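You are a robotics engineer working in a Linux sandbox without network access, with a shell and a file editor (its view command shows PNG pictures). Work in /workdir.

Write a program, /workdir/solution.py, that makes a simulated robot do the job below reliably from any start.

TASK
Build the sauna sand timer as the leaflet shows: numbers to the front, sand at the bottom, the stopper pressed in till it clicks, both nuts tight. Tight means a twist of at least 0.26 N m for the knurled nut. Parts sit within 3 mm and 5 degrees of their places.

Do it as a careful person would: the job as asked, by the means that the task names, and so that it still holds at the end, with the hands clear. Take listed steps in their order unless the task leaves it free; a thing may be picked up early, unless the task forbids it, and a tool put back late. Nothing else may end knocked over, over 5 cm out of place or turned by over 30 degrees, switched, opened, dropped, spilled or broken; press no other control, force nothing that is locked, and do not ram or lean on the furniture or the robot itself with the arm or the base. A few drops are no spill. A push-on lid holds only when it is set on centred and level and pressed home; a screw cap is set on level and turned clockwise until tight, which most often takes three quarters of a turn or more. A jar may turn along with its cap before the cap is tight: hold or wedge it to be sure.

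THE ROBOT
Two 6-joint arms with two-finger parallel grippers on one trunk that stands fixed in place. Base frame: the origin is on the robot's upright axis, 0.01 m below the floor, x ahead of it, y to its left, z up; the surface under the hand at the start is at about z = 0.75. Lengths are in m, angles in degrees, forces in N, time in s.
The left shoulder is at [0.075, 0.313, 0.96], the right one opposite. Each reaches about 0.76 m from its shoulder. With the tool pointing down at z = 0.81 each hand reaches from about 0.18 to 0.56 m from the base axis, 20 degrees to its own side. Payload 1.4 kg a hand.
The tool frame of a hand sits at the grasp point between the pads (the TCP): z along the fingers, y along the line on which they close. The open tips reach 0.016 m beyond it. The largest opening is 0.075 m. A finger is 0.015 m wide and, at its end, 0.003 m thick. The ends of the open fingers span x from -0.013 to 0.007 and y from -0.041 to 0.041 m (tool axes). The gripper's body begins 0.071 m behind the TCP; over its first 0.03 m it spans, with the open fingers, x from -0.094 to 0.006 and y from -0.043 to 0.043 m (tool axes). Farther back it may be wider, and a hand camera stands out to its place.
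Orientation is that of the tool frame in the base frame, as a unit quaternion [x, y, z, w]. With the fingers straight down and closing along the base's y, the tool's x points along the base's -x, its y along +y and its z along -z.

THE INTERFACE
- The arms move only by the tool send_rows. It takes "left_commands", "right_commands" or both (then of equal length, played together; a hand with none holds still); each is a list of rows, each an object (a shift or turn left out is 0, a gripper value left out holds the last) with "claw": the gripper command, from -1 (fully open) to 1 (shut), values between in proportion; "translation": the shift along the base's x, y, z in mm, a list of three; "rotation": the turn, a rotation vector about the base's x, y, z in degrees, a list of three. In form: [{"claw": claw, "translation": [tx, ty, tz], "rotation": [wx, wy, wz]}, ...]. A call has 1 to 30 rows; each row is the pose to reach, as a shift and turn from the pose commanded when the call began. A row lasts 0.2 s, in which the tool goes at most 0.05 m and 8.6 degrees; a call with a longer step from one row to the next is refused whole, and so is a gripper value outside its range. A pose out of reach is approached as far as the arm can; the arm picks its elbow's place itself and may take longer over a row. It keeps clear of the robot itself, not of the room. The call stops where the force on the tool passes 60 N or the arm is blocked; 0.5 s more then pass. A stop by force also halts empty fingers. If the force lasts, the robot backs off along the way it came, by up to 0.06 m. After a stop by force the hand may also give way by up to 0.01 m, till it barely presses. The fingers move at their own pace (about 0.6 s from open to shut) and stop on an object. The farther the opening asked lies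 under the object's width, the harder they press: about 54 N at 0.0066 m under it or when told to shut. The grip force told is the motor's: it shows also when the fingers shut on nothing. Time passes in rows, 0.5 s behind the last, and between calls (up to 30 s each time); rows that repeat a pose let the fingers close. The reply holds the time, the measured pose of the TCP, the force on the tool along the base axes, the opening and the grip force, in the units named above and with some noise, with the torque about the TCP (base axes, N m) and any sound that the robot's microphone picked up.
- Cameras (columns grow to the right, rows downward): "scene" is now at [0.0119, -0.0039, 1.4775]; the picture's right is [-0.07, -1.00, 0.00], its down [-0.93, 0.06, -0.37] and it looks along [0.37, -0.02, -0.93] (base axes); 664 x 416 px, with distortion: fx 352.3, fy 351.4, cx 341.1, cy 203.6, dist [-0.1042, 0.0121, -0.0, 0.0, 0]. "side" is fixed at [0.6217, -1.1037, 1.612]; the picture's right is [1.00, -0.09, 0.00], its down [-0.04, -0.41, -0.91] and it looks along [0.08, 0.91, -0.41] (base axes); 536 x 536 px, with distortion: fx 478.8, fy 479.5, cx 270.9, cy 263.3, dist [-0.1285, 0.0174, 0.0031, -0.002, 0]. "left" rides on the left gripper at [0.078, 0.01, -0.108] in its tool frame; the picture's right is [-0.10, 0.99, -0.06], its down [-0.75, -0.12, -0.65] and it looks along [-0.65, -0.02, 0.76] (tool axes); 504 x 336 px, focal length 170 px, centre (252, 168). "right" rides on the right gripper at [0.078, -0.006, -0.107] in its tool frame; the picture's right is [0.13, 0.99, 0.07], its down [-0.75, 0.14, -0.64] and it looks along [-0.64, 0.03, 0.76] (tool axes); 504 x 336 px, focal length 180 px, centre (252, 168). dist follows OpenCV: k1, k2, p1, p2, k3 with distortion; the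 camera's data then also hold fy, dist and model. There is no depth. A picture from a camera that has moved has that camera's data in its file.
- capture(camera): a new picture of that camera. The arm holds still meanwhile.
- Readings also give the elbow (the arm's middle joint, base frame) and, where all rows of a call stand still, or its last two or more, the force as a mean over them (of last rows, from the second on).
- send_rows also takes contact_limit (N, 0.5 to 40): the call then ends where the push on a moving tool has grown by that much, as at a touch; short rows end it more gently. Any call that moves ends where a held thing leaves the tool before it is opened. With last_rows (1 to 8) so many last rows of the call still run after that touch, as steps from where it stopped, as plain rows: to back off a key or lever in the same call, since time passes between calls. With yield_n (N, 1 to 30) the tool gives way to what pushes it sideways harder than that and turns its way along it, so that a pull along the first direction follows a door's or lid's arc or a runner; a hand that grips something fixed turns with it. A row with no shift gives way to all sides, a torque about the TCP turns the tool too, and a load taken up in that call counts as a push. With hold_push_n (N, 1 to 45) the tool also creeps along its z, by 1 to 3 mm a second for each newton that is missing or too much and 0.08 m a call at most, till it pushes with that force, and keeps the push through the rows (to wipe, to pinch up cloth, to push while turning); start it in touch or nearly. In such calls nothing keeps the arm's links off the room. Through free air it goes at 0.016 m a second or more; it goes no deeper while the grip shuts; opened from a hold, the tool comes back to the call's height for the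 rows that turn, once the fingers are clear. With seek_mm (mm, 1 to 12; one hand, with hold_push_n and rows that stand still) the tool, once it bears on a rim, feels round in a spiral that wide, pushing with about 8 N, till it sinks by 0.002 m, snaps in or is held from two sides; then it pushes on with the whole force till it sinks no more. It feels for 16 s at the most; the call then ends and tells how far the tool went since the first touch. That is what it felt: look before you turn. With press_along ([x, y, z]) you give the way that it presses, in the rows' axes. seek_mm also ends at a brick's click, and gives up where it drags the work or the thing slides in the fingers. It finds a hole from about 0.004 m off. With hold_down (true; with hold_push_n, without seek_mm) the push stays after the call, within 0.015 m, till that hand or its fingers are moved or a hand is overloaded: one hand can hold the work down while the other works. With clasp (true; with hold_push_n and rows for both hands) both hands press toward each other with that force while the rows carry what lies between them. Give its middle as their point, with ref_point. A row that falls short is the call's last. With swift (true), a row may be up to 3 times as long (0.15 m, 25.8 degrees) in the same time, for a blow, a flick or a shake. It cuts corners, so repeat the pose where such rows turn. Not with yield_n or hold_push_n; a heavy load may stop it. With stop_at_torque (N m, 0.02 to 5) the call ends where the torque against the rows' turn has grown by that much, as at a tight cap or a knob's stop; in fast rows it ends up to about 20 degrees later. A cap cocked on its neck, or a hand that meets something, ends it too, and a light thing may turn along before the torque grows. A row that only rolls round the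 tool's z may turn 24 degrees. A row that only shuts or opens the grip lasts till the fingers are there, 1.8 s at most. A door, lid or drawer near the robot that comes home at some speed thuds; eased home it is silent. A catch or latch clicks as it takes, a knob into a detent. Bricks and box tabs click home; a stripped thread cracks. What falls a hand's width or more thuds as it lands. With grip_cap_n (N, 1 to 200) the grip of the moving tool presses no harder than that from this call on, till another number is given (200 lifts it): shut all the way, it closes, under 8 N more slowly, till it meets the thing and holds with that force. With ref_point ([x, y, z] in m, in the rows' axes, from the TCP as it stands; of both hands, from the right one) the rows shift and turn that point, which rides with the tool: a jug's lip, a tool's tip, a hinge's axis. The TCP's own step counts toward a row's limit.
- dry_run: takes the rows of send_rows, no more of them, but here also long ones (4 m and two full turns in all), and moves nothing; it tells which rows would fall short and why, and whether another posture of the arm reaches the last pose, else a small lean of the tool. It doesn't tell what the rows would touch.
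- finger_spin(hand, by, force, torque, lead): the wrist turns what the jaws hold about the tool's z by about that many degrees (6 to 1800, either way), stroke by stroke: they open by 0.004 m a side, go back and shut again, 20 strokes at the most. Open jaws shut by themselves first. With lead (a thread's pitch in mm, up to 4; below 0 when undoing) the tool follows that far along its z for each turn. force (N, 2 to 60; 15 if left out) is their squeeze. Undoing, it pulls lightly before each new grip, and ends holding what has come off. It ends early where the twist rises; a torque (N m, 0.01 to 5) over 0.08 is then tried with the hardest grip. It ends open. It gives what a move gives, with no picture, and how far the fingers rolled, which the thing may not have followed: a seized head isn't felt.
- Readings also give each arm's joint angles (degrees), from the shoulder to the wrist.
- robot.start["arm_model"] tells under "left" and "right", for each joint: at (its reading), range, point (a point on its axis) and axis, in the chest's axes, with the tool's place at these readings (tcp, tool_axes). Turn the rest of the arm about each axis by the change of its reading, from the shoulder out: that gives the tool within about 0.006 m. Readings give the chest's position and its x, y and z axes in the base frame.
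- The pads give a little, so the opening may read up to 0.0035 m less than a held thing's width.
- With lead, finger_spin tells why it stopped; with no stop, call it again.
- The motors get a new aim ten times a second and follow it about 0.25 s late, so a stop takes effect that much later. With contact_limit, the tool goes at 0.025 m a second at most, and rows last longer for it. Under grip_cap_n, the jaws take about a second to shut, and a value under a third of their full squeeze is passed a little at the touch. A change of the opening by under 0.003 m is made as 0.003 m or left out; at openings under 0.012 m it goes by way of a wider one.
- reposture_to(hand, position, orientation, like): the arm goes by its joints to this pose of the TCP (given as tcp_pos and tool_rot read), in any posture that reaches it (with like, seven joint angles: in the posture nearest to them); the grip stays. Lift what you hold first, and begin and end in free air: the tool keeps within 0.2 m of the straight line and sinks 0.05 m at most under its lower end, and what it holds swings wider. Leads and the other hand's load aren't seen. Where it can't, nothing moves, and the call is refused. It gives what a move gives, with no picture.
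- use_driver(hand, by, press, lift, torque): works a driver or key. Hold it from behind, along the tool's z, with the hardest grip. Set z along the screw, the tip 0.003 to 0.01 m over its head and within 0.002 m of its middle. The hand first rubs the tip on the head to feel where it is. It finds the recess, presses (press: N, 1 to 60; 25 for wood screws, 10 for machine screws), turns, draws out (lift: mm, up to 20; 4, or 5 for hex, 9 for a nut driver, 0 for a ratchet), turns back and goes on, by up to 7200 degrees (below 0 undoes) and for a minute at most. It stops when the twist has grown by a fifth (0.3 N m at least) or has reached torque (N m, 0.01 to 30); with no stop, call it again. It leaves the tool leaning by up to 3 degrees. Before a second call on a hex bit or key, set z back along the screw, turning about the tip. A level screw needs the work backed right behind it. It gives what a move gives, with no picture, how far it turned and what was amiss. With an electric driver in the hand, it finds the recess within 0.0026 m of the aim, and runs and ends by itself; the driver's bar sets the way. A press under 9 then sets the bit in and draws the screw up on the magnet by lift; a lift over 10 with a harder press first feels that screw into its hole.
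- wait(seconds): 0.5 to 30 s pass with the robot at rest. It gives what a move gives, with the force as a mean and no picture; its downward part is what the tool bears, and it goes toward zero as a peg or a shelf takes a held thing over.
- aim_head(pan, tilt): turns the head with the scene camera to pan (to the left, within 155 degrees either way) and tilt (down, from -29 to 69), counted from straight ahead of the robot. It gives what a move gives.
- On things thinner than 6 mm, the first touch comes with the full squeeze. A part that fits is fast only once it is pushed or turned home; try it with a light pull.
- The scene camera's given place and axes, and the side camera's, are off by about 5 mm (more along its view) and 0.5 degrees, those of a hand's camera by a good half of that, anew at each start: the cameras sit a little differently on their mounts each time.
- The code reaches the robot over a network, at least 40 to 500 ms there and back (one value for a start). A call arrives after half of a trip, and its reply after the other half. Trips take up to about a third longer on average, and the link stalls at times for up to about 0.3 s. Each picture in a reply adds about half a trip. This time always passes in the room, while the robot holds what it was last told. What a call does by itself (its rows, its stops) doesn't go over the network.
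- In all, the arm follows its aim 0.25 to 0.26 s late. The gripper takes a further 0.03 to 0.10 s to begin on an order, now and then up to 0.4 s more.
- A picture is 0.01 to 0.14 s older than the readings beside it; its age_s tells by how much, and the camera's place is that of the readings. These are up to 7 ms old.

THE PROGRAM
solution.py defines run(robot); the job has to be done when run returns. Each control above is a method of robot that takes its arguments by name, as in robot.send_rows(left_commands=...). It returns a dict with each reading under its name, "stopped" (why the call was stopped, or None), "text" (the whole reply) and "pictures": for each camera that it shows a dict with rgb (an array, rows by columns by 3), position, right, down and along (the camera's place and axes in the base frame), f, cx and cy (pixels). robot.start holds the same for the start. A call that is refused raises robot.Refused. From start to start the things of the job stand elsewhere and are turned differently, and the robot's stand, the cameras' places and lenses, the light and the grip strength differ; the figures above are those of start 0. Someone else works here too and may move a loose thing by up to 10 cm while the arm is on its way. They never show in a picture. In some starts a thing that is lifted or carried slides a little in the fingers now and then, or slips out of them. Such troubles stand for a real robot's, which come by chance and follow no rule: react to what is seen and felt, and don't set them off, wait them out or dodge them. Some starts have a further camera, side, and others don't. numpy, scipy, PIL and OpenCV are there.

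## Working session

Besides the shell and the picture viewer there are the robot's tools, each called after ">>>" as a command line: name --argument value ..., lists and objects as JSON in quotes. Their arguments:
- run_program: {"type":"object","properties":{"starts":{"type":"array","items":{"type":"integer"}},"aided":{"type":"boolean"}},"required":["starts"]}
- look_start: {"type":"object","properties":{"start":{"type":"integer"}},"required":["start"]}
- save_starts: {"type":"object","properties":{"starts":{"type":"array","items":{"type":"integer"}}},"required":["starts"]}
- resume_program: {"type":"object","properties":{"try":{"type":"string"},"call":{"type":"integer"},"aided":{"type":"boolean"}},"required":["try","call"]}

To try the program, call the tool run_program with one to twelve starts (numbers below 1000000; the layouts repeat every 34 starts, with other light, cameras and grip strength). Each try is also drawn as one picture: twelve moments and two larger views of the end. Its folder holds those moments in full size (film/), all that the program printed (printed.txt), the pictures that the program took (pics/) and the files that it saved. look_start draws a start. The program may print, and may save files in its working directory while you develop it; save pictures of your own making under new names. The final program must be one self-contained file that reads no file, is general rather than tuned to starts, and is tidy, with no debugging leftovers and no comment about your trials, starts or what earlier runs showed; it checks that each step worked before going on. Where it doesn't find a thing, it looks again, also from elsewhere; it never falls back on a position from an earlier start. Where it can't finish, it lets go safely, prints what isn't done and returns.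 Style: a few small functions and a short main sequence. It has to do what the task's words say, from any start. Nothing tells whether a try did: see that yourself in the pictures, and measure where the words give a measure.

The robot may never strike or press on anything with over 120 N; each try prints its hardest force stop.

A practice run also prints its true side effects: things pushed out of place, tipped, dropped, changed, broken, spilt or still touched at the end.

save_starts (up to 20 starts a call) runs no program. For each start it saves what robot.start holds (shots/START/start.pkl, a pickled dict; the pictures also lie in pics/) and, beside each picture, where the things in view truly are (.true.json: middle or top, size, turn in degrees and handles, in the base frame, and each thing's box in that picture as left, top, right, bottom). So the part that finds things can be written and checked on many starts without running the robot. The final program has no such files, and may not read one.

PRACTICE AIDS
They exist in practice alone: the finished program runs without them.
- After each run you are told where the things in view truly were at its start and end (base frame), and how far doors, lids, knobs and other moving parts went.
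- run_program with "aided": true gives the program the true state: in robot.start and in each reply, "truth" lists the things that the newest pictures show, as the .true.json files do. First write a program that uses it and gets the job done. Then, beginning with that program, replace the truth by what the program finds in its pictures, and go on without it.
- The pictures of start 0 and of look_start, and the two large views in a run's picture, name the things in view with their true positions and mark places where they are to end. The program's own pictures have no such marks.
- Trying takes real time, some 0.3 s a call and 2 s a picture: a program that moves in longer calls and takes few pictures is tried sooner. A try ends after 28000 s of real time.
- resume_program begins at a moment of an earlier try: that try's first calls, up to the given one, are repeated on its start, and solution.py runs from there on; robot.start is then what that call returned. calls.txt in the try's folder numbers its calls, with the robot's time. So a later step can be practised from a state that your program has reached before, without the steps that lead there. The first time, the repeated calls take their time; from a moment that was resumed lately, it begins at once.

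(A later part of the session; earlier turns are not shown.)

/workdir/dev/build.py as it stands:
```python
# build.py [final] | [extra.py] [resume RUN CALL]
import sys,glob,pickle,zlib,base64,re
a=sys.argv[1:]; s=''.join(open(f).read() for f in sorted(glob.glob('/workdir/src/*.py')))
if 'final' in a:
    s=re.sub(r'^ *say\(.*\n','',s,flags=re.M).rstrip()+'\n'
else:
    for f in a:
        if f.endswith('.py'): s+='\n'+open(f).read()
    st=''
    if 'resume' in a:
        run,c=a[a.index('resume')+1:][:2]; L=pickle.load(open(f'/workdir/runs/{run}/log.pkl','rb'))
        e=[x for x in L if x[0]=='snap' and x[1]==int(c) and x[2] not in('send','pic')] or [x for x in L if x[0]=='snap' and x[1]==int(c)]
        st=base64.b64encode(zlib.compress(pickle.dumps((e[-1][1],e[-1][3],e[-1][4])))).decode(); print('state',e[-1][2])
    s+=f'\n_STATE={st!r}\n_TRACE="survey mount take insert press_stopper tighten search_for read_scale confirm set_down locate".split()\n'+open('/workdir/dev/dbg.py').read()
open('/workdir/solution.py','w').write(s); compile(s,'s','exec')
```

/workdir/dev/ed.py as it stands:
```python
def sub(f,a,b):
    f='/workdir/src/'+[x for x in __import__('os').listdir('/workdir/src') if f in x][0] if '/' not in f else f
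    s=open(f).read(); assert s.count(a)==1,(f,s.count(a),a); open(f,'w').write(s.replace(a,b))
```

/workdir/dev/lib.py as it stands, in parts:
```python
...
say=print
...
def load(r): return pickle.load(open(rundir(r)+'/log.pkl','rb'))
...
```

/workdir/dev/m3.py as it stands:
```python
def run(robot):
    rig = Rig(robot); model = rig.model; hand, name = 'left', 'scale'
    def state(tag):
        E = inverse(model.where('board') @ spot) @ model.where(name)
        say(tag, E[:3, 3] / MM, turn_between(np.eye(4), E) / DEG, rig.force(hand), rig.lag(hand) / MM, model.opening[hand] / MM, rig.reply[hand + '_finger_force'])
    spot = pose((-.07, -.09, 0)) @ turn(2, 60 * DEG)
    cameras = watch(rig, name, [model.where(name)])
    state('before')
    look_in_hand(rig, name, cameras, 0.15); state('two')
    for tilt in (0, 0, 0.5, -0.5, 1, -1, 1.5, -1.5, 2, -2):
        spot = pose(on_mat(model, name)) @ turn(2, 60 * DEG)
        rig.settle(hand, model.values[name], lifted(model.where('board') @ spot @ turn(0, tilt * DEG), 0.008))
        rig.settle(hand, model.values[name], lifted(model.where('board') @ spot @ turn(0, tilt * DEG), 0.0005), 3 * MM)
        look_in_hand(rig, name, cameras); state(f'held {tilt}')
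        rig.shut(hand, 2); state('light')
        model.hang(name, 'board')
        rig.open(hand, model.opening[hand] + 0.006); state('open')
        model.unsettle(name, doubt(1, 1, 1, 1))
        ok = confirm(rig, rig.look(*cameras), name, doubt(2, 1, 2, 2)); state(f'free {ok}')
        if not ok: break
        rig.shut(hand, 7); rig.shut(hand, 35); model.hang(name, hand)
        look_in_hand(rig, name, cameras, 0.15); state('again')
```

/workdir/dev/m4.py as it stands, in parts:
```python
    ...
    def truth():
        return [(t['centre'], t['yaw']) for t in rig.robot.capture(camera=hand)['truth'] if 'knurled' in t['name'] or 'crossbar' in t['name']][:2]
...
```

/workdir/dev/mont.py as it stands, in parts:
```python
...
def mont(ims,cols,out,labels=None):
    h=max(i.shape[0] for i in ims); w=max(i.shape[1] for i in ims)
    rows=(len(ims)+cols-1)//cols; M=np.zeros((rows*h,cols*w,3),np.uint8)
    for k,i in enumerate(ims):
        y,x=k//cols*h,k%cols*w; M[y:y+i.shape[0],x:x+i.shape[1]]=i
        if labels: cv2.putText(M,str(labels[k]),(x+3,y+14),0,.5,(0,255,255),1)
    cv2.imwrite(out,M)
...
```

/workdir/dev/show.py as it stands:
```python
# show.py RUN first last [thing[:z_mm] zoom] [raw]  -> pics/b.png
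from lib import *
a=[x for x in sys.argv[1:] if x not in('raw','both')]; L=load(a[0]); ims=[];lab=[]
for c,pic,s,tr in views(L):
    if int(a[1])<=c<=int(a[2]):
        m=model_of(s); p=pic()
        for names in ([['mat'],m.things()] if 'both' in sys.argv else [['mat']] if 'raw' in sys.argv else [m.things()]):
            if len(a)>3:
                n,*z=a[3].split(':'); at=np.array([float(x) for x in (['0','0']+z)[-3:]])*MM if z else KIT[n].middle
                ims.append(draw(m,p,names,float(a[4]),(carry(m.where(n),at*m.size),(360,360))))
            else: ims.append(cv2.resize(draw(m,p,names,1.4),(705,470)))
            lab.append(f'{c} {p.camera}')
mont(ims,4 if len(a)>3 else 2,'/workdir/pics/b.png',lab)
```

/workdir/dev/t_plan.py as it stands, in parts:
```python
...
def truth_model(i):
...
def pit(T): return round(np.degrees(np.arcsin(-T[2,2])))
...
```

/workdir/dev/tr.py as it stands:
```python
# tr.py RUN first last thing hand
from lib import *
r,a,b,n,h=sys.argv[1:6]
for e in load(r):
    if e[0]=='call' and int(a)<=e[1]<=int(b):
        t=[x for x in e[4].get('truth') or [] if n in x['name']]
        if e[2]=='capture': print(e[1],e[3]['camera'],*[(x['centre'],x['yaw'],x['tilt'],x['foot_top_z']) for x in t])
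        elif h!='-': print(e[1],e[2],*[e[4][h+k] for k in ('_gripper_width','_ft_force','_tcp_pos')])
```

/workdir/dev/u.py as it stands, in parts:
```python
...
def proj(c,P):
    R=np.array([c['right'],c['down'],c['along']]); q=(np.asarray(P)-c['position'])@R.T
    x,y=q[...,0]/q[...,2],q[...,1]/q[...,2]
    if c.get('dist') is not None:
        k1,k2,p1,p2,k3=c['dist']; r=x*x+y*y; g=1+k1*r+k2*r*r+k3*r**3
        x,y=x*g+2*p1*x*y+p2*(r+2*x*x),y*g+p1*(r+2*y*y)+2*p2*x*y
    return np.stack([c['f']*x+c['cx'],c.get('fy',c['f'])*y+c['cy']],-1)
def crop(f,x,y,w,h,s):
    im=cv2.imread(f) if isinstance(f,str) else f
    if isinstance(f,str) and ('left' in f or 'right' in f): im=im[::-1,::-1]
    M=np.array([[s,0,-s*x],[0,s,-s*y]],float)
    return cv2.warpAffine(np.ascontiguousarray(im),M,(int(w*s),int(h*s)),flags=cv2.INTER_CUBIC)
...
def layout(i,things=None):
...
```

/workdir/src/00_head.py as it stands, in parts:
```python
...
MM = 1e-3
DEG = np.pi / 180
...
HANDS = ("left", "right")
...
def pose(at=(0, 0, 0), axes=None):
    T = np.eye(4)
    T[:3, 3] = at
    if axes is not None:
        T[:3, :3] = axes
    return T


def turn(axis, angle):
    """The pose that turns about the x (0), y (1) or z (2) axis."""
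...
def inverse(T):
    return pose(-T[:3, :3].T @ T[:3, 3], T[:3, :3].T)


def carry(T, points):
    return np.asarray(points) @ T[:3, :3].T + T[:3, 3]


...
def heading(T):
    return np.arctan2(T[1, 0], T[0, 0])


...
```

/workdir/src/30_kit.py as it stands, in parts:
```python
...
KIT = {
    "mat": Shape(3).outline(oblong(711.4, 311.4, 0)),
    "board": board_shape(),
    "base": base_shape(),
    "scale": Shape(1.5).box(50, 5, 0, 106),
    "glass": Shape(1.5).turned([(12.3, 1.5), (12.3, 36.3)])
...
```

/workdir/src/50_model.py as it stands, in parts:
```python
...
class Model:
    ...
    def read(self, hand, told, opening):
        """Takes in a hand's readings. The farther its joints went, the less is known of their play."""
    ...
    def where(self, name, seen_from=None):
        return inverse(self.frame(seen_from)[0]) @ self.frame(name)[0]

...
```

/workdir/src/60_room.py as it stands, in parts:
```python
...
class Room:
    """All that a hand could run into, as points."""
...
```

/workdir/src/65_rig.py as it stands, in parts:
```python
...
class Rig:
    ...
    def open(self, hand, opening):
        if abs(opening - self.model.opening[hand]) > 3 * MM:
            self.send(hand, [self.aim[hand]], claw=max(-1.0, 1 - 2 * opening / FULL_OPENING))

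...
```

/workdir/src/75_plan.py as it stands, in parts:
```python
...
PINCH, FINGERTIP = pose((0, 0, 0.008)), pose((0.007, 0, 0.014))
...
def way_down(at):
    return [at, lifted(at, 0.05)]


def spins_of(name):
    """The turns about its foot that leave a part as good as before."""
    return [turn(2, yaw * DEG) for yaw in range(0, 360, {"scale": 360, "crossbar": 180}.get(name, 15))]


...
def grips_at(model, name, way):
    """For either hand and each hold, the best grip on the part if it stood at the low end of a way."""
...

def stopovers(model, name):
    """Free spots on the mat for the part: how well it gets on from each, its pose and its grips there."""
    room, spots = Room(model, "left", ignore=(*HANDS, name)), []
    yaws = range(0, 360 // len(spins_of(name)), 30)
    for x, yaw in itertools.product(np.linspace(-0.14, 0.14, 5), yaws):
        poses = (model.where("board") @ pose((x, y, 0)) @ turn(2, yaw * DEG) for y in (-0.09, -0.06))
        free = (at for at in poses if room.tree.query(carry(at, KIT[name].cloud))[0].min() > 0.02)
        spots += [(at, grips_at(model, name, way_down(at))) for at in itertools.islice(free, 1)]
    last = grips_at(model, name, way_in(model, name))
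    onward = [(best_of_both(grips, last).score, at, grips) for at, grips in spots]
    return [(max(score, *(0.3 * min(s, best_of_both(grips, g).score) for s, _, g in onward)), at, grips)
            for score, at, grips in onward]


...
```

View /workdir/pics/a.png

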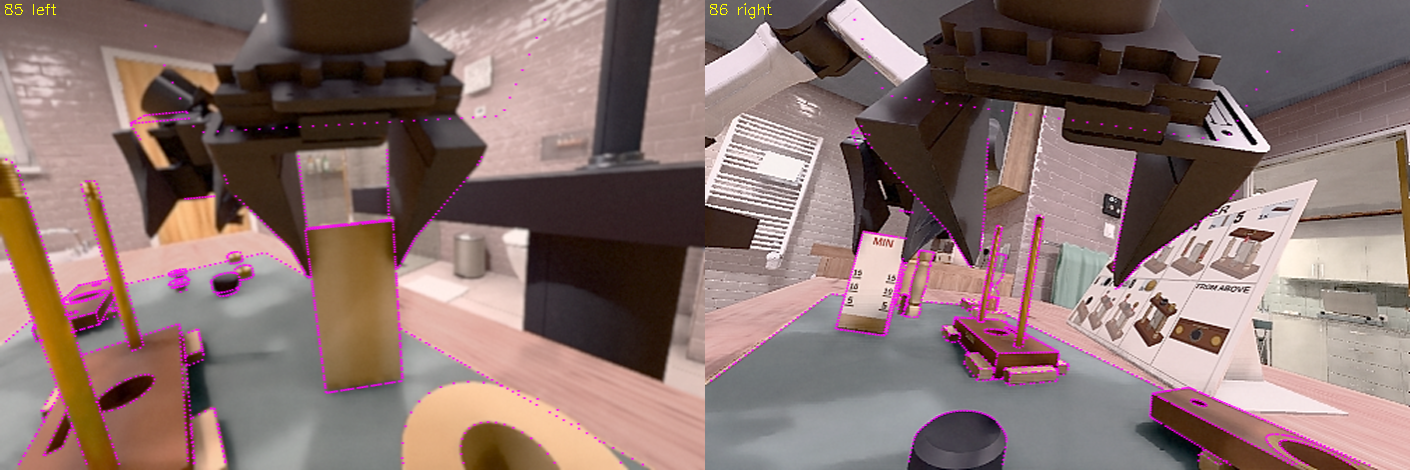

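View /workdir/pics/b.png

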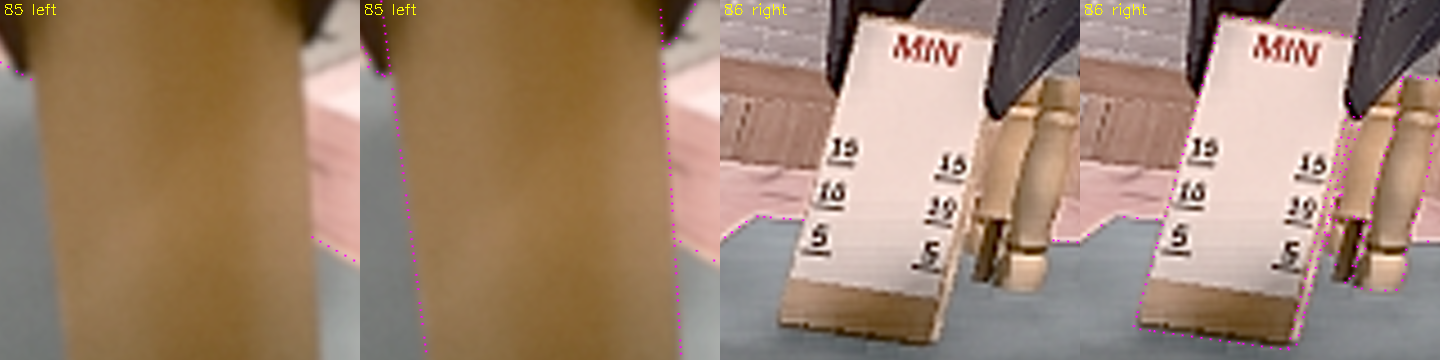

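```bash
cd /workdir/dev && export OMP_NUM_THREADS=1 OPENBLAS_NUM_THREADS=1 && cat > t1.py <<'E'
from lib import *
for r in sorted(glob.glob('/workdir/runs/0[123]*')):
    try: L=pickle.load(open(r+'/log.pkl','rb'))
    except Exception as e: continue
    out=[]
    for e in L:
        if e[0]=='call' and e[2]=='capture':
            t=[x for x in e[4].get('truth') or [] if 'scale' in x['name']]; b=[x for x in e[4].get('truth') or [] if 'base' in x['name']]
            if t and b:
                d=carry(inverse(pose(b[0]['centre'])@turn(2,b[0]['yaw']*DEG)),t[0]['centre'])/MM
                if abs(d[0])<5 and d[2]<-10 and d[1]>0:
                    if not out or out[-1][1]!=t[0]['tilt']: out.append((e[1],t[0]['tilt'],round(float(d[1]),1)))
    print(r[14:],out)
print([(i,t['tilt']) for i in range(34) for t in truth(i) if 'scale' in t['name'] and t['tilt']])
E
python t1.py; du -sh ../runs
```

```text
010_start26 []
011_start24 []
011_start29 []
012_start28 [(45, 0, 19.0)]
012_start29 []
013_start28 []
013_start29 []
014_start28 []
015_start28 []
015_start29 []
016_start28 []
016_start29 []
017_start28 []
017_start29 []
018_start28 [(145, 6, 15.0), (200, 4, 16.0), (207, 2, 21.0), (265, 0, 20.0)]
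018_start29 [(119, 6, 14.1), (152, 4, 16.1), (207, 5, 15.1), (215, 4, 16.0)]
019_start28 [(103, 6, 14.0), (133, 5, 15.0), (139, 4, 16.0), (162, 5, 22.0), (232, 6, 23.0), (268, 0, 19.0)]
019_start29 []
020_start29 [(146, 1, 18.0)]
021_start28 [(275, 0, 19.0)]
022_start28 [(385, 0, 19.0)]
023_start28 [(552, 0, 19.0)]
024_start28 [(611, 0, 19.0), (627, 1, 19.0)]
025_start28 [(624, 0, 19.0)]
026_start28 [(801, 0, 19.0), (831, 1, 19.0)]
027_start28 [(802, 0, 19.0), (806, 1, 19.0), (814, 0, 19.0), (834, 1, 19.0)]
028_start28 [(585, 0, 19.0), (635, 1, 19.0), (645, 0, 19.0)]
030_start1 []
030_start28 [(159, 6, 14.0)]
031_start1 []
032_start1 []
[(1, 1), (2, 1), (3, 1), (4, 1), (5, 1), (8, 1), (9, 1), (10, 1), (11, 1), (12, 1), (13, 1), (14, 1), (15, 1), (16, 1), (17, 1), (18, 1), (19, 1), (20, 1), (21, 1), (22, 1), (23, 1), (24, 1), (25, 1), (26, 1), (27, 1), (29, 2), (30, 1), (31, 1), (32, 1), (33, 1)]
1.5G	../runs
```

```bash
cd /workdir/dev && export OMP_NUM_THREADS=1 OPENBLAS_NUM_THREADS=1 && grep -E '^\[[0-9]+\] > (take|insert|mount|let)' ../runs/019_start28/log.txt | tr '\n' ' '; cat > t2.py <<'E'
from lib import *
for r in sys.argv[1:]:
  last=None
  for e in load(r):
    if e[0]=='call' and e[2]=='capture':
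        t=[x for x in e[4].get('truth') or [] if 'scale' in x['name']]; b=[x for x in e[4].get('truth') or [] if 'base' in x['name']]; c=[x for x in e[4].get('truth') or [] if 'crossbar' in x['name']]
        now=t and (t[0]['centre'],t[0]['tilt'])
        if t and now!=last: print(e[1],now,b and (b[0]['centre'],b[0]['tilt']),c and c[0]['foot_top_z']); last=now
E
python t2.py 019_start28 018_start28 020_start29; python t2.py 030_start1 | head -4; python show.py 021_start28 270 290 crossbar 3 raw
```

```text
[16] > mount scale [16] > take scale [34] > insert left scale [104] > mount glass [104] > take glass [121] > insert left glass [163] > mount spindle 1 [163] > take spindle 1 [182] > insert left spindle 1 [213] > mount spindle 2 [213] > take spindle 2 [232] > insert left spindle 2 [269] > mount crossbar [269] > take crossbar [289] > insert right crossbar 4 ([0.522, 0.269, 0.808], 0) [] [0.763, 0.777]
34 ([0.517, 0.27, 0.832], 1) ([0.455, -0.015, 0.826], 0) [0.763, 0.777]
39 ([0.463, -0.015, 0.864], 5) ([0.455, -0.015, 0.826], 0) [0.763, 0.777]
47 ([0.477, -0.014, 0.833], 4) ([0.455, -0.015, 0.826], 0) [0.763, 0.777]
62 ([0.473, -0.015, 0.831], 0) ([0.455, -0.015, 0.826], 0) [0.763, 0.777]
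85 ([0.474, -0.016, 0.829], 1) ([0.455, -0.015, 0.826], 0) [0.763, 0.777]
90 ([0.474, -0.016, 0.828], 1) ([0.455, -0.015, 0.826], 0) [0.763, 0.777]
96 ([0.474, -0.016, 0.821], 1) ([0.455, -0.015, 0.826], 0) [0.763, 0.777]
103 ([0.469, -0.016, 0.814], 6) ([0.455, -0.015, 0.826], 0) [0.763, 0.777]
133 ([0.47, -0.016, 0.814], 5) ([0.455, -0.015, 0.826], 0) [0.763, 0.777]
139 ([0.471, -0.016, 0.814], 4) ([0.455, -0.015, 0.826], 0) [0.763, 0.777]
162 ([0.477, -0.016, 0.814], 5) ([0.455, -0.015, 0.826], 0) [0.763, 0.777]
182 ([0.478, -0.016, 0.814], 5) ([0.455, -0.015, 0.826], 0) [0.763, 0.777]
232 ([0.478, -0.016, 0.814], 6) ([0.455, -0.015, 0.826], 0) [0.763, 0.777]
268 ([0.474, -0.016, 0.814], 0) ([0.455, -0.015, 0.826], 0) [0.763, 0.777]
4 ([0.522, 0.269, 0.808], 0) [] [0.763, 0.777]
34 ([0.518, 0.27, 0.833], 2) ([0.455, -0.015, 0.826], 0) [0.763, 0.777]
38 ([0.461, -0.015, 0.861], 2) ([0.455, -0.015, 0.826], 0) [0.763, 0.777]
45 ([0.472, -0.019, 0.832], 1) ([0.455, -0.015, 0.826], 0) [0.763, 0.777]
64 ([0.476, -0.016, 0.826], 1) ([0.455, -0.015, 0.826], 0) [0.763, 0.777]
69 ([0.474, -0.014, 0.83], 1) ([0.455, -0.015, 0.826], 0) [0.763, 0.777]
91 ([0.475, -0.017, 0.826], 1) ([0.455, -0.015, 0.826], 0) [0.763, 0.777]
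97 ([0.472, -0.016, 0.83], 1) ([0.455, -0.015, 0.826], 0) [0.763, 0.777]
109 ([0.475, -0.019, 0.826], 0) ([0.455, -0.015, 0.826], 0) [0.763, 0.777]
117 ([0.472, -0.016, 0.832], 1) ([0.455, -0.015, 0.826], 0) [0.763, 0.777]
137 ([0.474, -0.016, 0.822], 1) ([0.455, -0.015, 0.826], 0) [0.763, 0.777]
145 ([0.469, -0.016, 0.814], 6) ([0.454, -0.015, 0.826], 0) [0.763, 0.777]
200 ([0.47, -0.016, 0.814], 4) ([0.454, -0.015, 0.826], 0) [0.763, 0.777]
207 ([0.475, -0.016, 0.814], 2) ([0.454, -0.015, 0.826], 0) [0.763, 0.777]
265 ([0.474, -0.016, 0.814], 0) ([0.454, -0.015, 0.826], 0) [0.763, 0.777]
383 ([0.513, 0.03, 0.764], 90) ([0.457, -0.016, 0.831], 4) [0.763, 0.777]
146 ([0.508, 0.019, 0.805], 1) ([0.49, 0.02, 0.816], 0) [0.755, 0.768]
4 ([0.584, 0.251, 0.796], 1) [] [0.75, 0.764]
41 ([0.579, 0.253, 0.823], 1) ([0.553, -0.047, 0.814], 0) [0.75, 0.764]
45 ([0.427, 0.017, 0.826], 1) ([0.553, -0.047, 0.814], 0) [0.75, 0.764]
50 ([0.424, 0.014, 0.806], 1) ([0.553, -0.047, 0.814], 0) [0.75, 0.764]
```

View /workdir/pics/b.png

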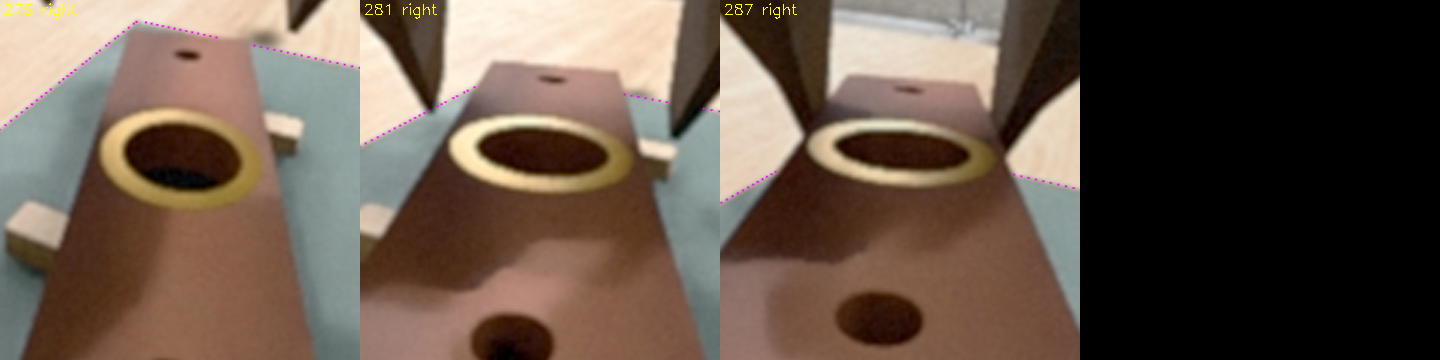

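```bash
cd /workdir && cat > solution.py <<'E'
def run(robot):
    robot.aim_head(pan=15, tilt=50)
    out = []
    for s in (0.5, 3, 10):
        robot.wait(seconds=s)
        out += [(t['centre'], t['tilt']) for t in robot.capture(camera='scene')['truth'] if 'scale' in t['name']]
    print(out)
E
```

```text
(no output)
```

>>> run_program --starts '[2,4]' --aided true

```text
start 2: the program ran to its end; ended at 19 s after 7 calls; force stops 0; side effects: none; picture: runs/033_start2/film.png
truly, at the start (base frame, m): minute scale middle [0.422, 0.519, 0.803], turned -79.0 degrees; sand glass middle [0.464, 0.411, 0.81], turned 4.0 degrees; spindle middle [0.296, 0.501, 0.8], turned 12.0 degrees; spindle middle [0.345, 0.381, 0.8], turned 168.0 degrees; timer crossbar middle [0.528, -0.027, 0.766], turned -86.0 degrees; timer washer middle [0.456, -0.018, 0.761], turned 104.0 degrees; timer washer middle [0.465, -0.085, 0.761], turned 102.0 degrees; rubber stopper middle [0.387, 0.086, 0.763], turned 26.0 degrees; knurled nut middle [0.345, -0.029, 0.76], turned 109.0 degrees; knurled nut middle [0.364, -0.093, 0.76], turned -21.0 degrees; sand timer kit board middle [0.412, 0.213, 0.76], turned -80.0 degrees; timer base middle [0.443, 0.219, 0.823], turned -80.0 degrees
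truly, at the end (base frame, m): minute scale middle [0.422, 0.519, 0.803], turned -79.0 degrees; sand glass middle [0.464, 0.411, 0.81], turned 4.0 degrees; spindle middle [0.296, 0.501, 0.8], turned 12.0 degrees; spindle middle [0.345, 0.381, 0.8], turned 168.0 degrees; timer crossbar middle [0.528, -0.027, 0.766], turned -86.0 degrees; timer washer middle [0.456, -0.018, 0.761], turned 104.0 degrees; timer washer middle [0.465, -0.085, 0.761], turned 102.0 degrees; rubber stopper middle [0.387, 0.086, 0.763], turned 26.0 degrees; knurled nut middle [0.345, -0.029, 0.76], turned 109.0 degrees; knurled nut middle [0.364, -0.093, 0.76], turned -21.0 degrees; sand timer kit board middle [0.412, 0.213, 0.76], turned -80.0 degrees; timer base middle [0.443, 0.219, 0.823], turned -80.0 degrees
[([0.422, 0.519, 0.803], 1), ([0.422, 0.519, 0.803], 1), ([0.422, 0.519, 0.803], 1)]

start 4: the program ran to its end; ended at 18 s after 7 calls; force stops 0; side effects: none; picture: runs/033_start4/film.png
truly, at the start (base frame, m): minute scale middle [0.555, 0.31, 0.801], turned 97.0 degrees; sand glass middle [0.585, 0.211, 0.807], turned 78.0 degrees; spindle middle [0.442, 0.277, 0.798], turned 61.0 degrees; spindle middle [0.459, 0.183, 0.798], turned -165.0 degrees; timer crossbar middle [0.6, -0.211, 0.766], turned 93.0 degrees; timer washer middle [0.531, -0.192, 0.761], turned 123.0 degrees; timer washer middle [0.535, -0.256, 0.761], turned 96.0 degrees; rubber stopper middle [0.496, -0.068, 0.763], turned -61.0 degrees; knurled nut middle [0.465, -0.183, 0.76], turned -34.0 degrees; knurled nut middle [0.49, -0.271, 0.76], turned 74.0 degrees
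truly, at the end (base frame, m): minute scale middle [0.555, 0.31, 0.801], turned 97.0 degrees; sand glass middle [0.585, 0.211, 0.807], turned 78.0 degrees; spindle middle [0.442, 0.277, 0.798], turned 61.0 degrees; spindle middle [0.459, 0.183, 0.798], turned -165.0 degrees; timer crossbar middle [0.6, -0.211, 0.766], turned 93.0 degrees; timer washer middle [0.531, -0.192, 0.761], turned 123.0 degrees; timer washer middle [0.535, -0.256, 0.761], turned 96.0 degrees; rubber stopper middle [0.496, -0.068, 0.763], turned -61.0 degrees; knurled nut middle [0.465, -0.183, 0.76], turned -34.0 degrees; knurled nut middle [0.49, -0.271, 0.76], turned 74.0 degrees
[([0.555, 0.31, 0.801], 1), ([0.555, 0.31, 0.801], 1), ([0.555, 0.31, 0.801], 1)]
```

```bash
cd /workdir/dev && export OMP_NUM_THREADS=1 OPENBLAS_NUM_THREADS=1 && cat > t1.py <<'E'
from lib import *
ims=[];lab=[]
for i in range(34):
    TT,k=layout(i); B=inverse(TT['board']); S=B@TT['scale']
    print(i,(S[:3,3]/MM/k).round(),round(heading(S)/DEG),'sp',[((B@TT[f'spindle {j}'])[:2,3]/MM/k).round() for j in (1,2)],'base',TT['base'][:2,3].round(2),round(heading(TT['base'])/DEG+90))
for i in (2,4):
    f=sorted(glob.glob(f'/workdir/runs/033_start{i}/pics/*scene.png'))[-1]; c=json.load(open(f[:-4]+'.json')); uv=proj(c,layout(i)[0]['scale'][:3,3]+[0,0,.03])
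    ims.append(crop(cv2.imread(f),uv[0]-35,uv[1]-35,70,70,6)); lab.append(str(i))
mont(ims,4,'/workdir/pics/b.png',lab)
E
python t1.py | sed 's/array//g'
```

```text
0 [-300.   90.    2.] -180 sp [([-304.,  -54.]), ([-210.,  -45.])] base [0.49 0.1 ] 6
1 [-300.   91.    2.] 180 sp [([-274.,  -42.]), ([-181.,  -35.])] base [ 0.55 -0.05] 5
2 [-307.   66.    0.] 1 sp [([-312.,  -65.]), ([-181.,  -37.])] base [0.44 0.22] 10
3 [-301.   87.    2.] -180 sp [([-184.,  -70.]), ([-302.,  -43.])] base [0.53 0.1 ] -4
4 [-299.   66.    0.] -177 sp [([-272.,  -58.]), ([-170.,  -47.])] base [0.55 0.03] 4
5 [-300.   91.    2.] 180 sp [([-290.,  -50.]), ([-162.,  -36.])] base [0.53 0.02] 2
6 [-326.   69.    0.] 179 sp [([-300.,  -38.]), ([-171.,  -30.])] base [ 0.56 -0.03] 10
7 [-307.   66.    0.] 173 sp [([-187.,  -64.]), ([-307.,  -50.])] base [ 0.56 -0.03] 5
8 [-300.   92.    2.] 180 sp [([-281.,  -75.]), ([-169.,  -40.])] base [0.47 0.03] -2
9 [-300.   91.    2.] 180 sp [([-313.,  -61.]), ([-174.,  -50.])] base [0.55 0.06] 9
10 [-300.   92.    2.] -180 sp [([-213.,  -56.]), ([-264.,  -58.])] base [0.5  0.01] -4
11 [-299.   92.    2.] 180 sp [([-290.,  -63.]), ([-173.,  -24.])] base [ 0.46 -0.  ] -3
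12 [-301.   91.    2.] 180 sp [([-308.,  -68.]), ([-172.,  -50.])] base [0.55 0.06] 9
13 [-300.   93.    2.] -180 sp [([-264.,  -52.]), ([-215.,  -53.])] base [0.44 0.13] 15
14 [-300.   91.    2.] -180 sp [([-274.,  -33.]), ([-184.,  -31.])] base [ 0.54 -0.06] 7
15 [-300.   92.    2.] -180 sp [([-311.,  -56.]), ([-177.,  -71.])] base [0.46 0.11] 8
16 [-299.   93.    2.] -180 sp [([-214.,  -50.]), ([-277.,  -26.])] base [ 0.45 -0.12] -13
17 [-301.   92.    2.] -180 sp [([-194.,  -67.]), ([-309.,  -55.])] base [ 0.53 -0.05] -14
18 [-280.  112.    0.] -179 sp [([-193.,  -70.]), ([-318.,  -54.])] base [0.47 0.01] -2
19 [-283.  110.    0.] 179 sp [([-166.,  -64.]), ([-286.,  -31.])] base [0.49 0.11] -1
20 [-300.   89.    2.] 180 sp [([-165.,  -63.]), ([-282.,  -64.])] base [0.46 0.06] -2
21 [-301.   90.    2.] 180 sp [([-185.,  -66.]), ([-312.,  -56.])] base [0.5  0.02] -12
22 [-300.   91.    2.] 180 sp [([-213.,  -59.]), ([-311.,  -60.])] base [ 0.58 -0.08] -7
23 [-291.   67.    0.] 170 sp [([-201.,  -59.]), ([-273.,  -45.])] base [ 0.53 -0.14] -12
24 [-299.   90.    1.] 180 sp [([-201.,  -71.]), ([-260.,  -42.])] base [0.46 0.02] 0
25 [-301.   91.    2.] -180 sp [([-179.,  -69.]), ([-283.,  -25.])] base [0.54 0.02] -12
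26 [-301.   93.    2.] 179 sp [([-183.,  -66.]), ([-273.,  -45.])] base [0.46 0.06] 1
27 [-299.   92.    2.] 180 sp [([-280.,  -68.]), ([-183.,  -72.])] base [0.53 0.09] 4
28 [-301.   88.    2.] 2 sp [([-210.,  -52.]), ([-299.,  -40.])] base [ 0.46 -0.02] -3
29 [-299.   93.    2.] 0 sp [([-195.,  -69.]), ([-313.,  -56.])] base [0.49 0.02] -3
30 [-299.   91.    2.] -180 sp [([-308.,  -44.]), ([-204.,  -40.])] base [0.47 0.12] 15
31 [-293.   70.    0.] -171 sp [([-207.,  -47.]), ([-279.,  -57.])] base [ 0.53 -0.11] -10
32 [-300.   93.    2.] 180 sp [([-183.,  -66.]), ([-304.,  -40.])] base [ 0.54 -0.04] -9
33 [-300.   91.    2.] -180 sp [([-296.,  -80.]), ([-183.,  -75.])] base [0.47 0.09] 8
```

View /workdir/pics/b.png

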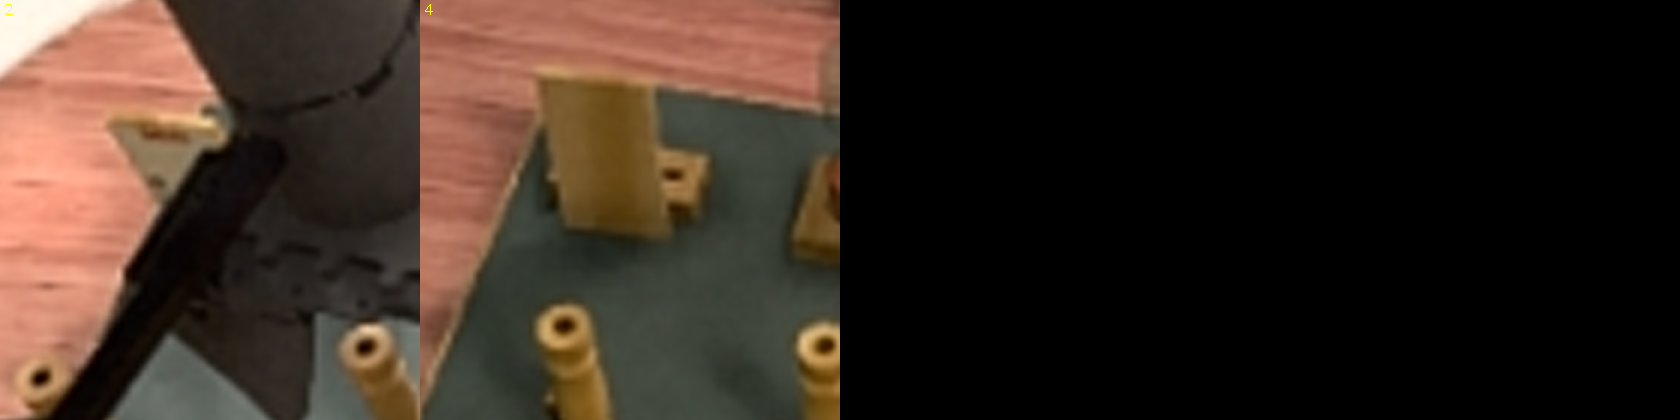

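```bash
cd /workdir && sed -i 's/for tilt in (0, 0, 0.5.*/for tilt in (1.5, 1, 2, 2.5, 3, 3.5, 4):/' dev/m3.py && python dev/build.py dev/m3.py resume 030_start1 71
```

```text
state confirm scale
```

>>> resume_program --try "030_start1" --call 71 --aided true

```text
start 1: the program ran to its end; ended at 193 s after 19 calls; force stops 0; side effects: none; picture: runs/034_start1/film.png
truly, at the start (base frame, m): minute scale middle [0.584, 0.251, 0.796], turned 95.0 degrees; sand glass middle [0.593, 0.144, 0.801], turned -163.0 degrees; spindle middle [0.456, 0.214, 0.791], turned 103.0 degrees; spindle middle [0.471, 0.124, 0.791], turned -25.0 degrees; timer crossbar middle [0.635, -0.281, 0.757], turned -85.0 degrees; timer washer middle [0.542, -0.286, 0.752], turned -71.0 degrees; timer washer middle [0.548, -0.353, 0.752], turned 90.0 degrees; rubber stopper middle [0.485, -0.227, 0.753], turned -138.0 degrees; knurled nut middle [0.458, -0.275, 0.751], turned 154.0 degrees; knurled nut middle [0.459, -0.386, 0.751], turned 35.0 degrees
truly, at the end (base frame, m): minute scale middle [0.401, -0.039, 0.744], turned -25.0 degrees; sand glass middle [0.593, 0.144, 0.801], turned -163.0 degrees; spindle middle [0.456, 0.214, 0.791], turned 103.0 degrees; spindle middle [0.471, 0.124, 0.791], turned -25.0 degrees; timer crossbar middle [0.635, -0.281, 0.757], turned -85.0 degrees; timer washer middle [0.542, -0.286, 0.752], turned -71.0 degrees; timer washer middle [0.548, -0.353, 0.752], turned 90.0 degrees; rubber stopper middle [0.485, -0.227, 0.753], turned -138.0 degrees; knurled nut middle [0.458, -0.275, 0.751], turned 154.0 degrees; knurled nut middle [0.459, -0.386, 0.751], turned 35.0 degrees; sand timer kit board middle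 [0.521, -0.05, 0.751], turned -85.0 degrees; timer base middle [0.553, -0.047, 0.814], turned -85.0 degrees; timer leaflet middle [0.855, 0.002, 0.863], turned -103.0 degrees
```

```bash
cd /workdir; d=$(ls -d runs/*_start1 | tail -1); grep -v -e confirm -e settle -e sight $d/log.txt | cut -c1-150; cd dev; python tr.py 1 0 999 scale - | grep left
```

```text
[71] view 1.59
[73] before (-0.7 -0.0 0.0) (-0.1 -0.1 0.2) (-0.2 1.3 1.5) 6.07 48.7 31.0
[76] two (-0.6 0.6 0.2) (0.4 -0.3 0.3) (-0.8 0.0 0.8) 6.07 48.7 30.8
[85] held 1.5 (0.9 -0.3 1.0) (1.5 -0.1 0.2) (0.3 0.4 -0.4) 7.14 48.7 30.5
[86] light (0.9 -0.3 0.7) (1.5 -0.0 0.2) (-0.4 -0.3 0.2) 6.84 49.0 6.1
[87] open (0.9 -0.3 0.7) (1.5 -0.0 0.2) (-0.2 0.7 0.1) 5.82 54.9 0.1
[90] free False (-0.6 -1.6 2.1) (-3.2 1.3 1.3) (-0.7 0.2 0.1) 5.82 54.9 0.1
[90] cpu 3
75 left ([0.423, 0.013, 0.795], -24.0, 1, [0.742, 0.847])
84 left ([0.424, 0.012, 0.795], -25.0, 2, [0.743, 0.848])
89 left ([0.401, -0.039, 0.744], -25.0, 90, [0.742, 0.747])
```

```bash
cd /workdir && sed -i 's/for tilt in (1.5.*/for tilt in (-1.3, -1.0, -1.6, -2, -2.4, -2.8, -3.2, -3.6):/' dev/m3.py && python dev/build.py dev/m3.py resume 030_start1 71
```

```text
state confirm scale
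```

>>> resume_program --try "030_start1" --call 71 --aided true

```text
start 1: the program ran to its end; ended at 198 s after 21 calls; force stops 0; side effects: none; picture: runs/035_start1/film.png
truly, at the start (base frame, m): minute scale middle [0.584, 0.251, 0.796], turned 95.0 degrees; sand glass middle [0.593, 0.144, 0.801], turned -163.0 degrees; spindle middle [0.456, 0.214, 0.791], turned 103.0 degrees; spindle middle [0.471, 0.124, 0.791], turned -25.0 degrees; timer crossbar middle [0.635, -0.281, 0.757], turned -85.0 degrees; timer washer middle [0.542, -0.286, 0.752], turned -71.0 degrees; timer washer middle [0.548, -0.353, 0.752], turned 90.0 degrees; rubber stopper middle [0.485, -0.227, 0.753], turned -138.0 degrees; knurled nut middle [0.458, -0.275, 0.751], turned 154.0 degrees; knurled nut middle [0.459, -0.386, 0.751], turned 35.0 degrees
truly, at the end (base frame, m): minute scale middle [0.401, -0.037, 0.744], turned -25.0 degrees; sand glass middle [0.593, 0.144, 0.801], turned -163.0 degrees; spindle middle [0.456, 0.214, 0.791], turned 103.0 degrees; spindle middle [0.471, 0.124, 0.791], turned -25.0 degrees; timer crossbar middle [0.635, -0.281, 0.757], turned -85.0 degrees; timer washer middle [0.542, -0.286, 0.752], turned -71.0 degrees; timer washer middle [0.548, -0.353, 0.752], turned 90.0 degrees; rubber stopper middle [0.485, -0.227, 0.753], turned -138.0 degrees; knurled nut middle [0.458, -0.275, 0.751], turned 154.0 degrees; knurled nut middle [0.459, -0.386, 0.751], turned 35.0 degrees; sand timer kit board middle [0.521, -0.05, 0.751], turned -85.0 degrees; timer base middle [0.553, -0.047, 0.814], turned -85.0 degrees; timer leaflet middle [0.855, 0.002, 0.863], turned -103.0 degrees
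```

```bash
cd /workdir; d=$(ls -d runs/*_start1 | tail -1); grep -v -e confirm -e settle -e sight $d/log.txt | cut -c1-150; cd dev; python tr.py 1 0 999 scale - | grep left
```

```text
[71] view 1.59
[73] before (-0.7 -0.0 0.0) (-0.1 -0.1 0.2) (-0.2 1.3 1.5) 6.07 48.7 31.0
[76] two (-0.6 0.7 0.2) (0.4 -0.3 0.5) (-0.8 0.0 0.8) 6.08 48.7 30.8
[87] held -1.3 (0.9 0.7 0.7) (-1.3 -0.4 -0.1) (-0.1 -0.2 1.0) 6.49 48.7 30.4
[88] light (0.6 0.7 -0.4) (-1.3 -0.3 -0.1) (0.0 -0.1 -0.4) 5.38 49.0 5.6
[89] open (0.6 0.7 -0.4) (-1.3 -0.3 -0.1) (-0.2 -0.5 0.9) 5.38 55.2 0.1
[92] free False (-0.5 -2.4 2.9) (-7.0 0.9 -1.4) (-0.3 0.5 0.5) 5.38 55.2 0.0
[92] cpu 3
75 left ([0.423, 0.013, 0.795], -24.0, 1, [0.742, 0.847])
86 left ([0.425, 0.015, 0.795], -25.0, 1, [0.743, 0.847])
91 left ([0.401, -0.037, 0.744], -25.0, 90, [0.742, 0.747])
```

```bash
cd /workdir && sed -i 's/for tilt in (-1.3.*/for tilt in (-2.5, -2.0, -3, -3.5, -4):/' dev/m3.py && python - <<'E'
s=open('/workdir/dev/m3.py').read()
s=s.replace("; state('open')\n","; state('open')\n        for _ in range(4): robot.capture(camera='left')\n")
open('/workdir/dev/m3.py','w').write(s)
E
python dev/build.py dev/m3.py resume 030_start1 71
```

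```text
state confirm scale
```

>>> resume_program --try "030_start1" --call 71 --aided true

```text
start 1: the program ran to its end; ended at 200 s after 25 calls; force stops 0; side effects: none; picture: runs/036_start1/film.png
truly, at the start (base frame, m): minute scale middle [0.584, 0.251, 0.796], turned 95.0 degrees; sand glass middle [0.593, 0.144, 0.801], turned -163.0 degrees; spindle middle [0.456, 0.214, 0.791], turned 103.0 degrees; spindle middle [0.471, 0.124, 0.791], turned -25.0 degrees; timer crossbar middle [0.635, -0.281, 0.757], turned -85.0 degrees; timer washer middle [0.542, -0.286, 0.752], turned -71.0 degrees; timer washer middle [0.548, -0.353, 0.752], turned 90.0 degrees; rubber stopper middle [0.485, -0.227, 0.753], turned -138.0 degrees; knurled nut middle [0.458, -0.275, 0.751], turned 154.0 degrees; knurled nut middle [0.459, -0.386, 0.751], turned 35.0 degrees
truly, at the end (base frame, m): minute scale middle [0.447, 0.066, 0.744], turned -24.0 degrees; sand glass middle [0.593, 0.144, 0.801], turned -163.0 degrees; spindle middle [0.456, 0.214, 0.791], turned 103.0 degrees; spindle middle [0.497, 0.19, 0.751], turned -24.0 degrees; timer crossbar middle [0.635, -0.281, 0.757], turned -85.0 degrees; timer washer middle [0.542, -0.286, 0.752], turned -71.0 degrees; timer washer middle [0.548, -0.353, 0.752], turned 90.0 degrees; rubber stopper middle [0.485, -0.227, 0.753], turned -138.0 degrees; knurled nut middle [0.458, -0.275, 0.751], turned 154.0 degrees; knurled nut middle [0.459, -0.386, 0.751], turned 35.0 degrees; sand timer kit board middle [0.521, -0.05, 0.751], turned -85.0 degrees; timer base middle [0.553, -0.047, 0.814], turned -85.0 degrees; timer leaflet middle [0.855, 0.002, 0.863], turned -103.0 degrees
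```

```bash
cd /workdir; d=$(ls -d runs/*_start1 | tail -1); grep -v -e confirm -e settle -e sight $d/log.txt | cut -c1-150; cd dev; python tr.py 1 0 999 scale - | grep left
```

```text
[71] view 1.59
[73] before (-0.7 -0.0 0.0) (-0.1 -0.1 0.2) (-0.2 1.3 1.5) 6.07 48.7 31.0
[76] two (-0.6 0.7 0.2) (0.4 -0.3 0.4) (-0.8 0.0 0.8) 6.07 48.7 30.8
[87] held -2.5 (0.0 0.9 1.4) (-2.3 -0.2 -0.1) (-0.3 -0.2 1.0) 6.74 48.7 30.4
[88] light (-0.8 1.0 -0.3) (-2.3 -0.0 -0.0) (-1.3 0.3 -1.0) 5.22 49.0 6.2
[89] open (-0.8 1.0 -0.3) (-2.3 -0.0 -0.0) (0.0 0.2 0.0) 4.43 54.9 0.1
[96] free False (-0.8 1.0 -0.3) (-2.3 0.0 -0.0) (0.1 0.0 -0.1) 4.43 54.9 0.0
[96] cpu 3
75 left ([0.423, 0.013, 0.795], -24.0, 1, [0.742, 0.847])
86 left ([0.425, 0.016, 0.796], -25.0, 1, [0.744, 0.848])
90 left ([0.447, 0.066, 0.744], -24.0, 90, [0.742, 0.747])
91 left ([0.447, 0.066, 0.744], -24.0, 90, [0.742, 0.747])
92 left ([0.447, 0.066, 0.744], -24.0, 90, [0.742, 0.747])
93 left ([0.447, 0.066, 0.744], -24.0, 90, [0.742, 0.747])
95 left ([0.447, 0.066, 0.744], -24.0, 90, [0.742, 0.747])
```

```bash
cd /workdir/dev && export OMP_NUM_THREADS=1 OPENBLAS_NUM_THREADS=1 && cat t_plan.py && python - <<'E'
s=open('/workdir/src/75_plan.py').read()
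a=s.index('def stopovers('); b=s.index('    last = grips_at(model, name, way_in')
s=s[:a]+'''def resting_spots(model, name):
    """Free spots where the part can be left for a while. The scale topples unless it leans on a spindle."""
    if name == "scale":
        posts = [post for post in ("spindle 1", "spindle 2") if model.where(post)[2, 2] > 0.99]
        spots = [(post, model.where(post) @ turn(2, yaw * DEG) @ pose((0, 0.027 * side * model.size, 0.3 * MM))
                  @ turn(0, 6 * side * DEG)) for post in posts for yaw in range(0, 360, 20) for side in (1, -1)]
    else:
        spots = [(None, model.where("board") @ pose((x, y, 0)) @ turn(2, yaw * DEG))
                 for x, y in zip(np.linspace(-0.15, 0.15, 7), itertools.cycle((-0.06, -0.09)))
                 for yaw in range(0, 360 // len(spins_of(name)), 30)]
    rooms = {post: Room(model, "left", ignore=(*HANDS, name, post)) for post in dict(spots)}
    return [at for post, at in spots if rooms[post].tree.query(carry(at, KIT[name].cloud))[0].min() > 0.008]


def stopovers(model, name):
    """For each resting spot: how well the part gets on from there, its pose and its grips there."""
    spots = [(at, grips_at(model, name, way_down(at))) for at in resting_spots(model, name)]
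'''+s[b:]
open('/workdir/src/75_plan.py','w').write(s)
E
```

```text
from lib import *
import lib
def truth_model(i):
    TT,k=layout(i); m=Model(); m.values['size'][0]=k
    for h in HANDS: m.read(h,PARKED[h],.075); m.put(h+' lens',pose((.078,0,-.108),np.array([[0,1,0],[-.76,0,-.65],[-.65,0,.76]]).T),doubt(1,1,1,1),h)
    m.put('board',TT['board'],doubt(1,1,1,1))
    for a in('spindle','washer','nut'):
        if (inverse(TT['board'])@TT[a+' 1'])[0,3]**2>(inverse(TT['board'])@TT[a+' 2'])[0,3]**2: TT[a+' 1'],TT[a+' 2']=TT[a+' 2'],TT[a+' 1']
    TT['crossbar'][2,3]=TT['board'][2,3]+.008*k
    for n in list(KIT)[2:]: m.put(n,inverse(TT['board'])@TT[n],doubt(1,1,1,1),'board')
    return m
def pit(T): return round(np.degrees(np.arcsin(-T[2,2])))
if __name__=='__main__':
  lib.say=lambda *a:0
  for i in map(int,sys.argv[1:]):
    m=truth_model(i); t0=time.time(); out=[]
    for n in PARTS:
        s=n[:2]+':'
        try:
            for leg in range(4):
                g=choose_grip(m,n); s+=f'{g.hand[0]}{g.score*100:.0f}/{pit(g.pose)}'+('w' if n=='crossbar' and g.width<.03 else 'f' if g.width<.006 else '')
                m.put(n,inverse(g.pose),np.zeros(6),g.hand); m.opening[g.hand]=g.width
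                if best_spin(m,n,way_in(m,n))[0]>.05: break
                at=inverse(m.where('board'))@choose_stopover(m,n); m.put(n,at,np.zeros(6),'board'); s+=f'>{at[0,3]*1000:.0f},{heading(at)/DEG:.0f}>'
        except Trouble as e: s+='FAIL'
        m.put(n,pose(np.array(PARTS[n].place)*MM*m.size),doubt(1,1,1,1),'base')
        if n=='stopper': h,T=steepest_pose(m,carry(m.where(n),UP*.023*m.size)); s+=f'[{h[0]}{pit(T)}]'
        if 'nut' in n: h,S=longest_stroke(m,n); s+=f'[{h[0]}{pit(S[0])},{len(S)*6}]'
        out.append(s)
    print(f'{i:2d}',' '.join(out),f'{time.time()-t0:.0f}s',flush=True)
```

```bash
cd /workdir/dev && export OMP_NUM_THREADS=1 OPENBLAS_NUM_THREADS=1 && sed -i 's/^    for n in PARTS:$/    for n in list(PARTS)[:int(os.environ.get("N",99))]:/' t_plan.py && (N=1 timeout 560 python t_plan.py 1 22 23 3 17 9 16 27 12 31 4 6 > /tmp/a.txt & N=1 timeout 560 python t_plan.py 5 7 8 10 11 13 14 15 18 19 20 21 24 25 26 32 33 > /tmp/b.txt; wait; cat /tmp/a.txt /tmp/b.txt)
```

```text
 1 sc:l28/50>-151,80>r81/18 26s
 5 sc:l29/58>-132,73>r82/18 25s
 7 sc:l29/58>-204,67>r83/18 26s
 8 sc:l38/74f 1s
10 sc:l28/58>-234,82>r81/18 15s
11 sc:l28/74>-189,62>r80/18 24s
13 sc:l84/66f 1s
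14 sc:l28/50>-149,72>r80/18 23s
15 sc:l84/66f 1s
18 sc:l27/58>-157,98>r78/18 14s
19 sc:l28/58>-137,92>r80/18 19s
20 sc:l71/58f 1s
21 sc:l28/58>-158,106>r79/18 20s
24 sc:l59/66f 1s
25 sc:l27/50>-143,98>r77/10 18s
26 sc:l84/66f 1s
32 sc:l28/50>-203,91>r81/18 23s
33 sc:l83/74f 1sTraceback (most recent call last):
  File "/workdir/dev/t_plan.py", line 21, in <module>
    g=choose_grip(m,n); s+=f'{g.hand[0]}{g.score*100:.0f}/{pit(g.pose)}'+('w' if n=='crossbar' and g.width<.03 else 'f' if g.width<.006 else '')
  File "/workdir/src/75_plan.py", line 140, in choose_grip
    say('grip', name, grip.hand, grip.score, options[0].score, grip.width / MM, np.arcsin(-grip.pose[2, 2]) / DEG)
                                                                                           ~~~~~~~~~^^^^^^
TypeError: 'NoneType' object is not subscriptable
```

```bash
cd /workdir/dev && export OMP_NUM_THREADS=1 OPENBLAS_NUM_THREADS=1 && python - <<'E'
from ed import sub
l="    say('grip', name, grip.hand, grip.score, options[0].score, grip.width / MM, np.arcsin(-grip.pose[2, 2]) / DEG)\n"
sub('plan',l,'')
sub('plan','    return grip\n',l+'    return grip\n')
E
cat > t1.py <<'E'
from t_plan import *
for i in (22,17):
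    m=truth_model(i); print(m.where('scale')[:3,3], m.where('board')[2,3])
    G=grips_at(m,'scale',way_down(m.where('scale')))
    print([(g.hand[0],round(float(g.score),2),pit(g.pose),int(g.width*1000),int((g.pose@PINCH)[2,3]*1000)) for g in G if g.score>0])
E
python t1.py; (N=1 timeout 500 python t_plan.py 23 3 17 9 16 > /tmp/a.txt & N=1 timeout 500 python t_plan.py 27 12 31 4 6 > /tmp/b.txt; wait; cat /tmp/a.txt /tmp/b.txt)
```

```text
[0.669 0.215 0.754] 0.752
[]
[0.654 0.212 0.745] 0.743
[('l', 0.84, 50, 46, 83), ('l', 0.01, 58, 46, 83), ('l', 0.22, 58, 46, 69)]
23 sc:l28/50>-218,90>r80/18 28s
 3 sc:l27/58>-146,90>r77/10 23s
17 sc:l26/50>-155,90>r77/10 20s
 9 sc:l28/58>-140,76>r80/18 19s
16 sc:l28/50>-239,78>r81/18 26s
27 sc:l28/58>-200,91>r80/18 20s
12 sc:l29/58>-143,74>r83/18 20s
31 sc:l28/50>-223,89>r80/18 28s
 4 sc:l27/50>-133,81>r78/10 24s
 6 sc:l28/58>-136,63>r80/10 23s
```

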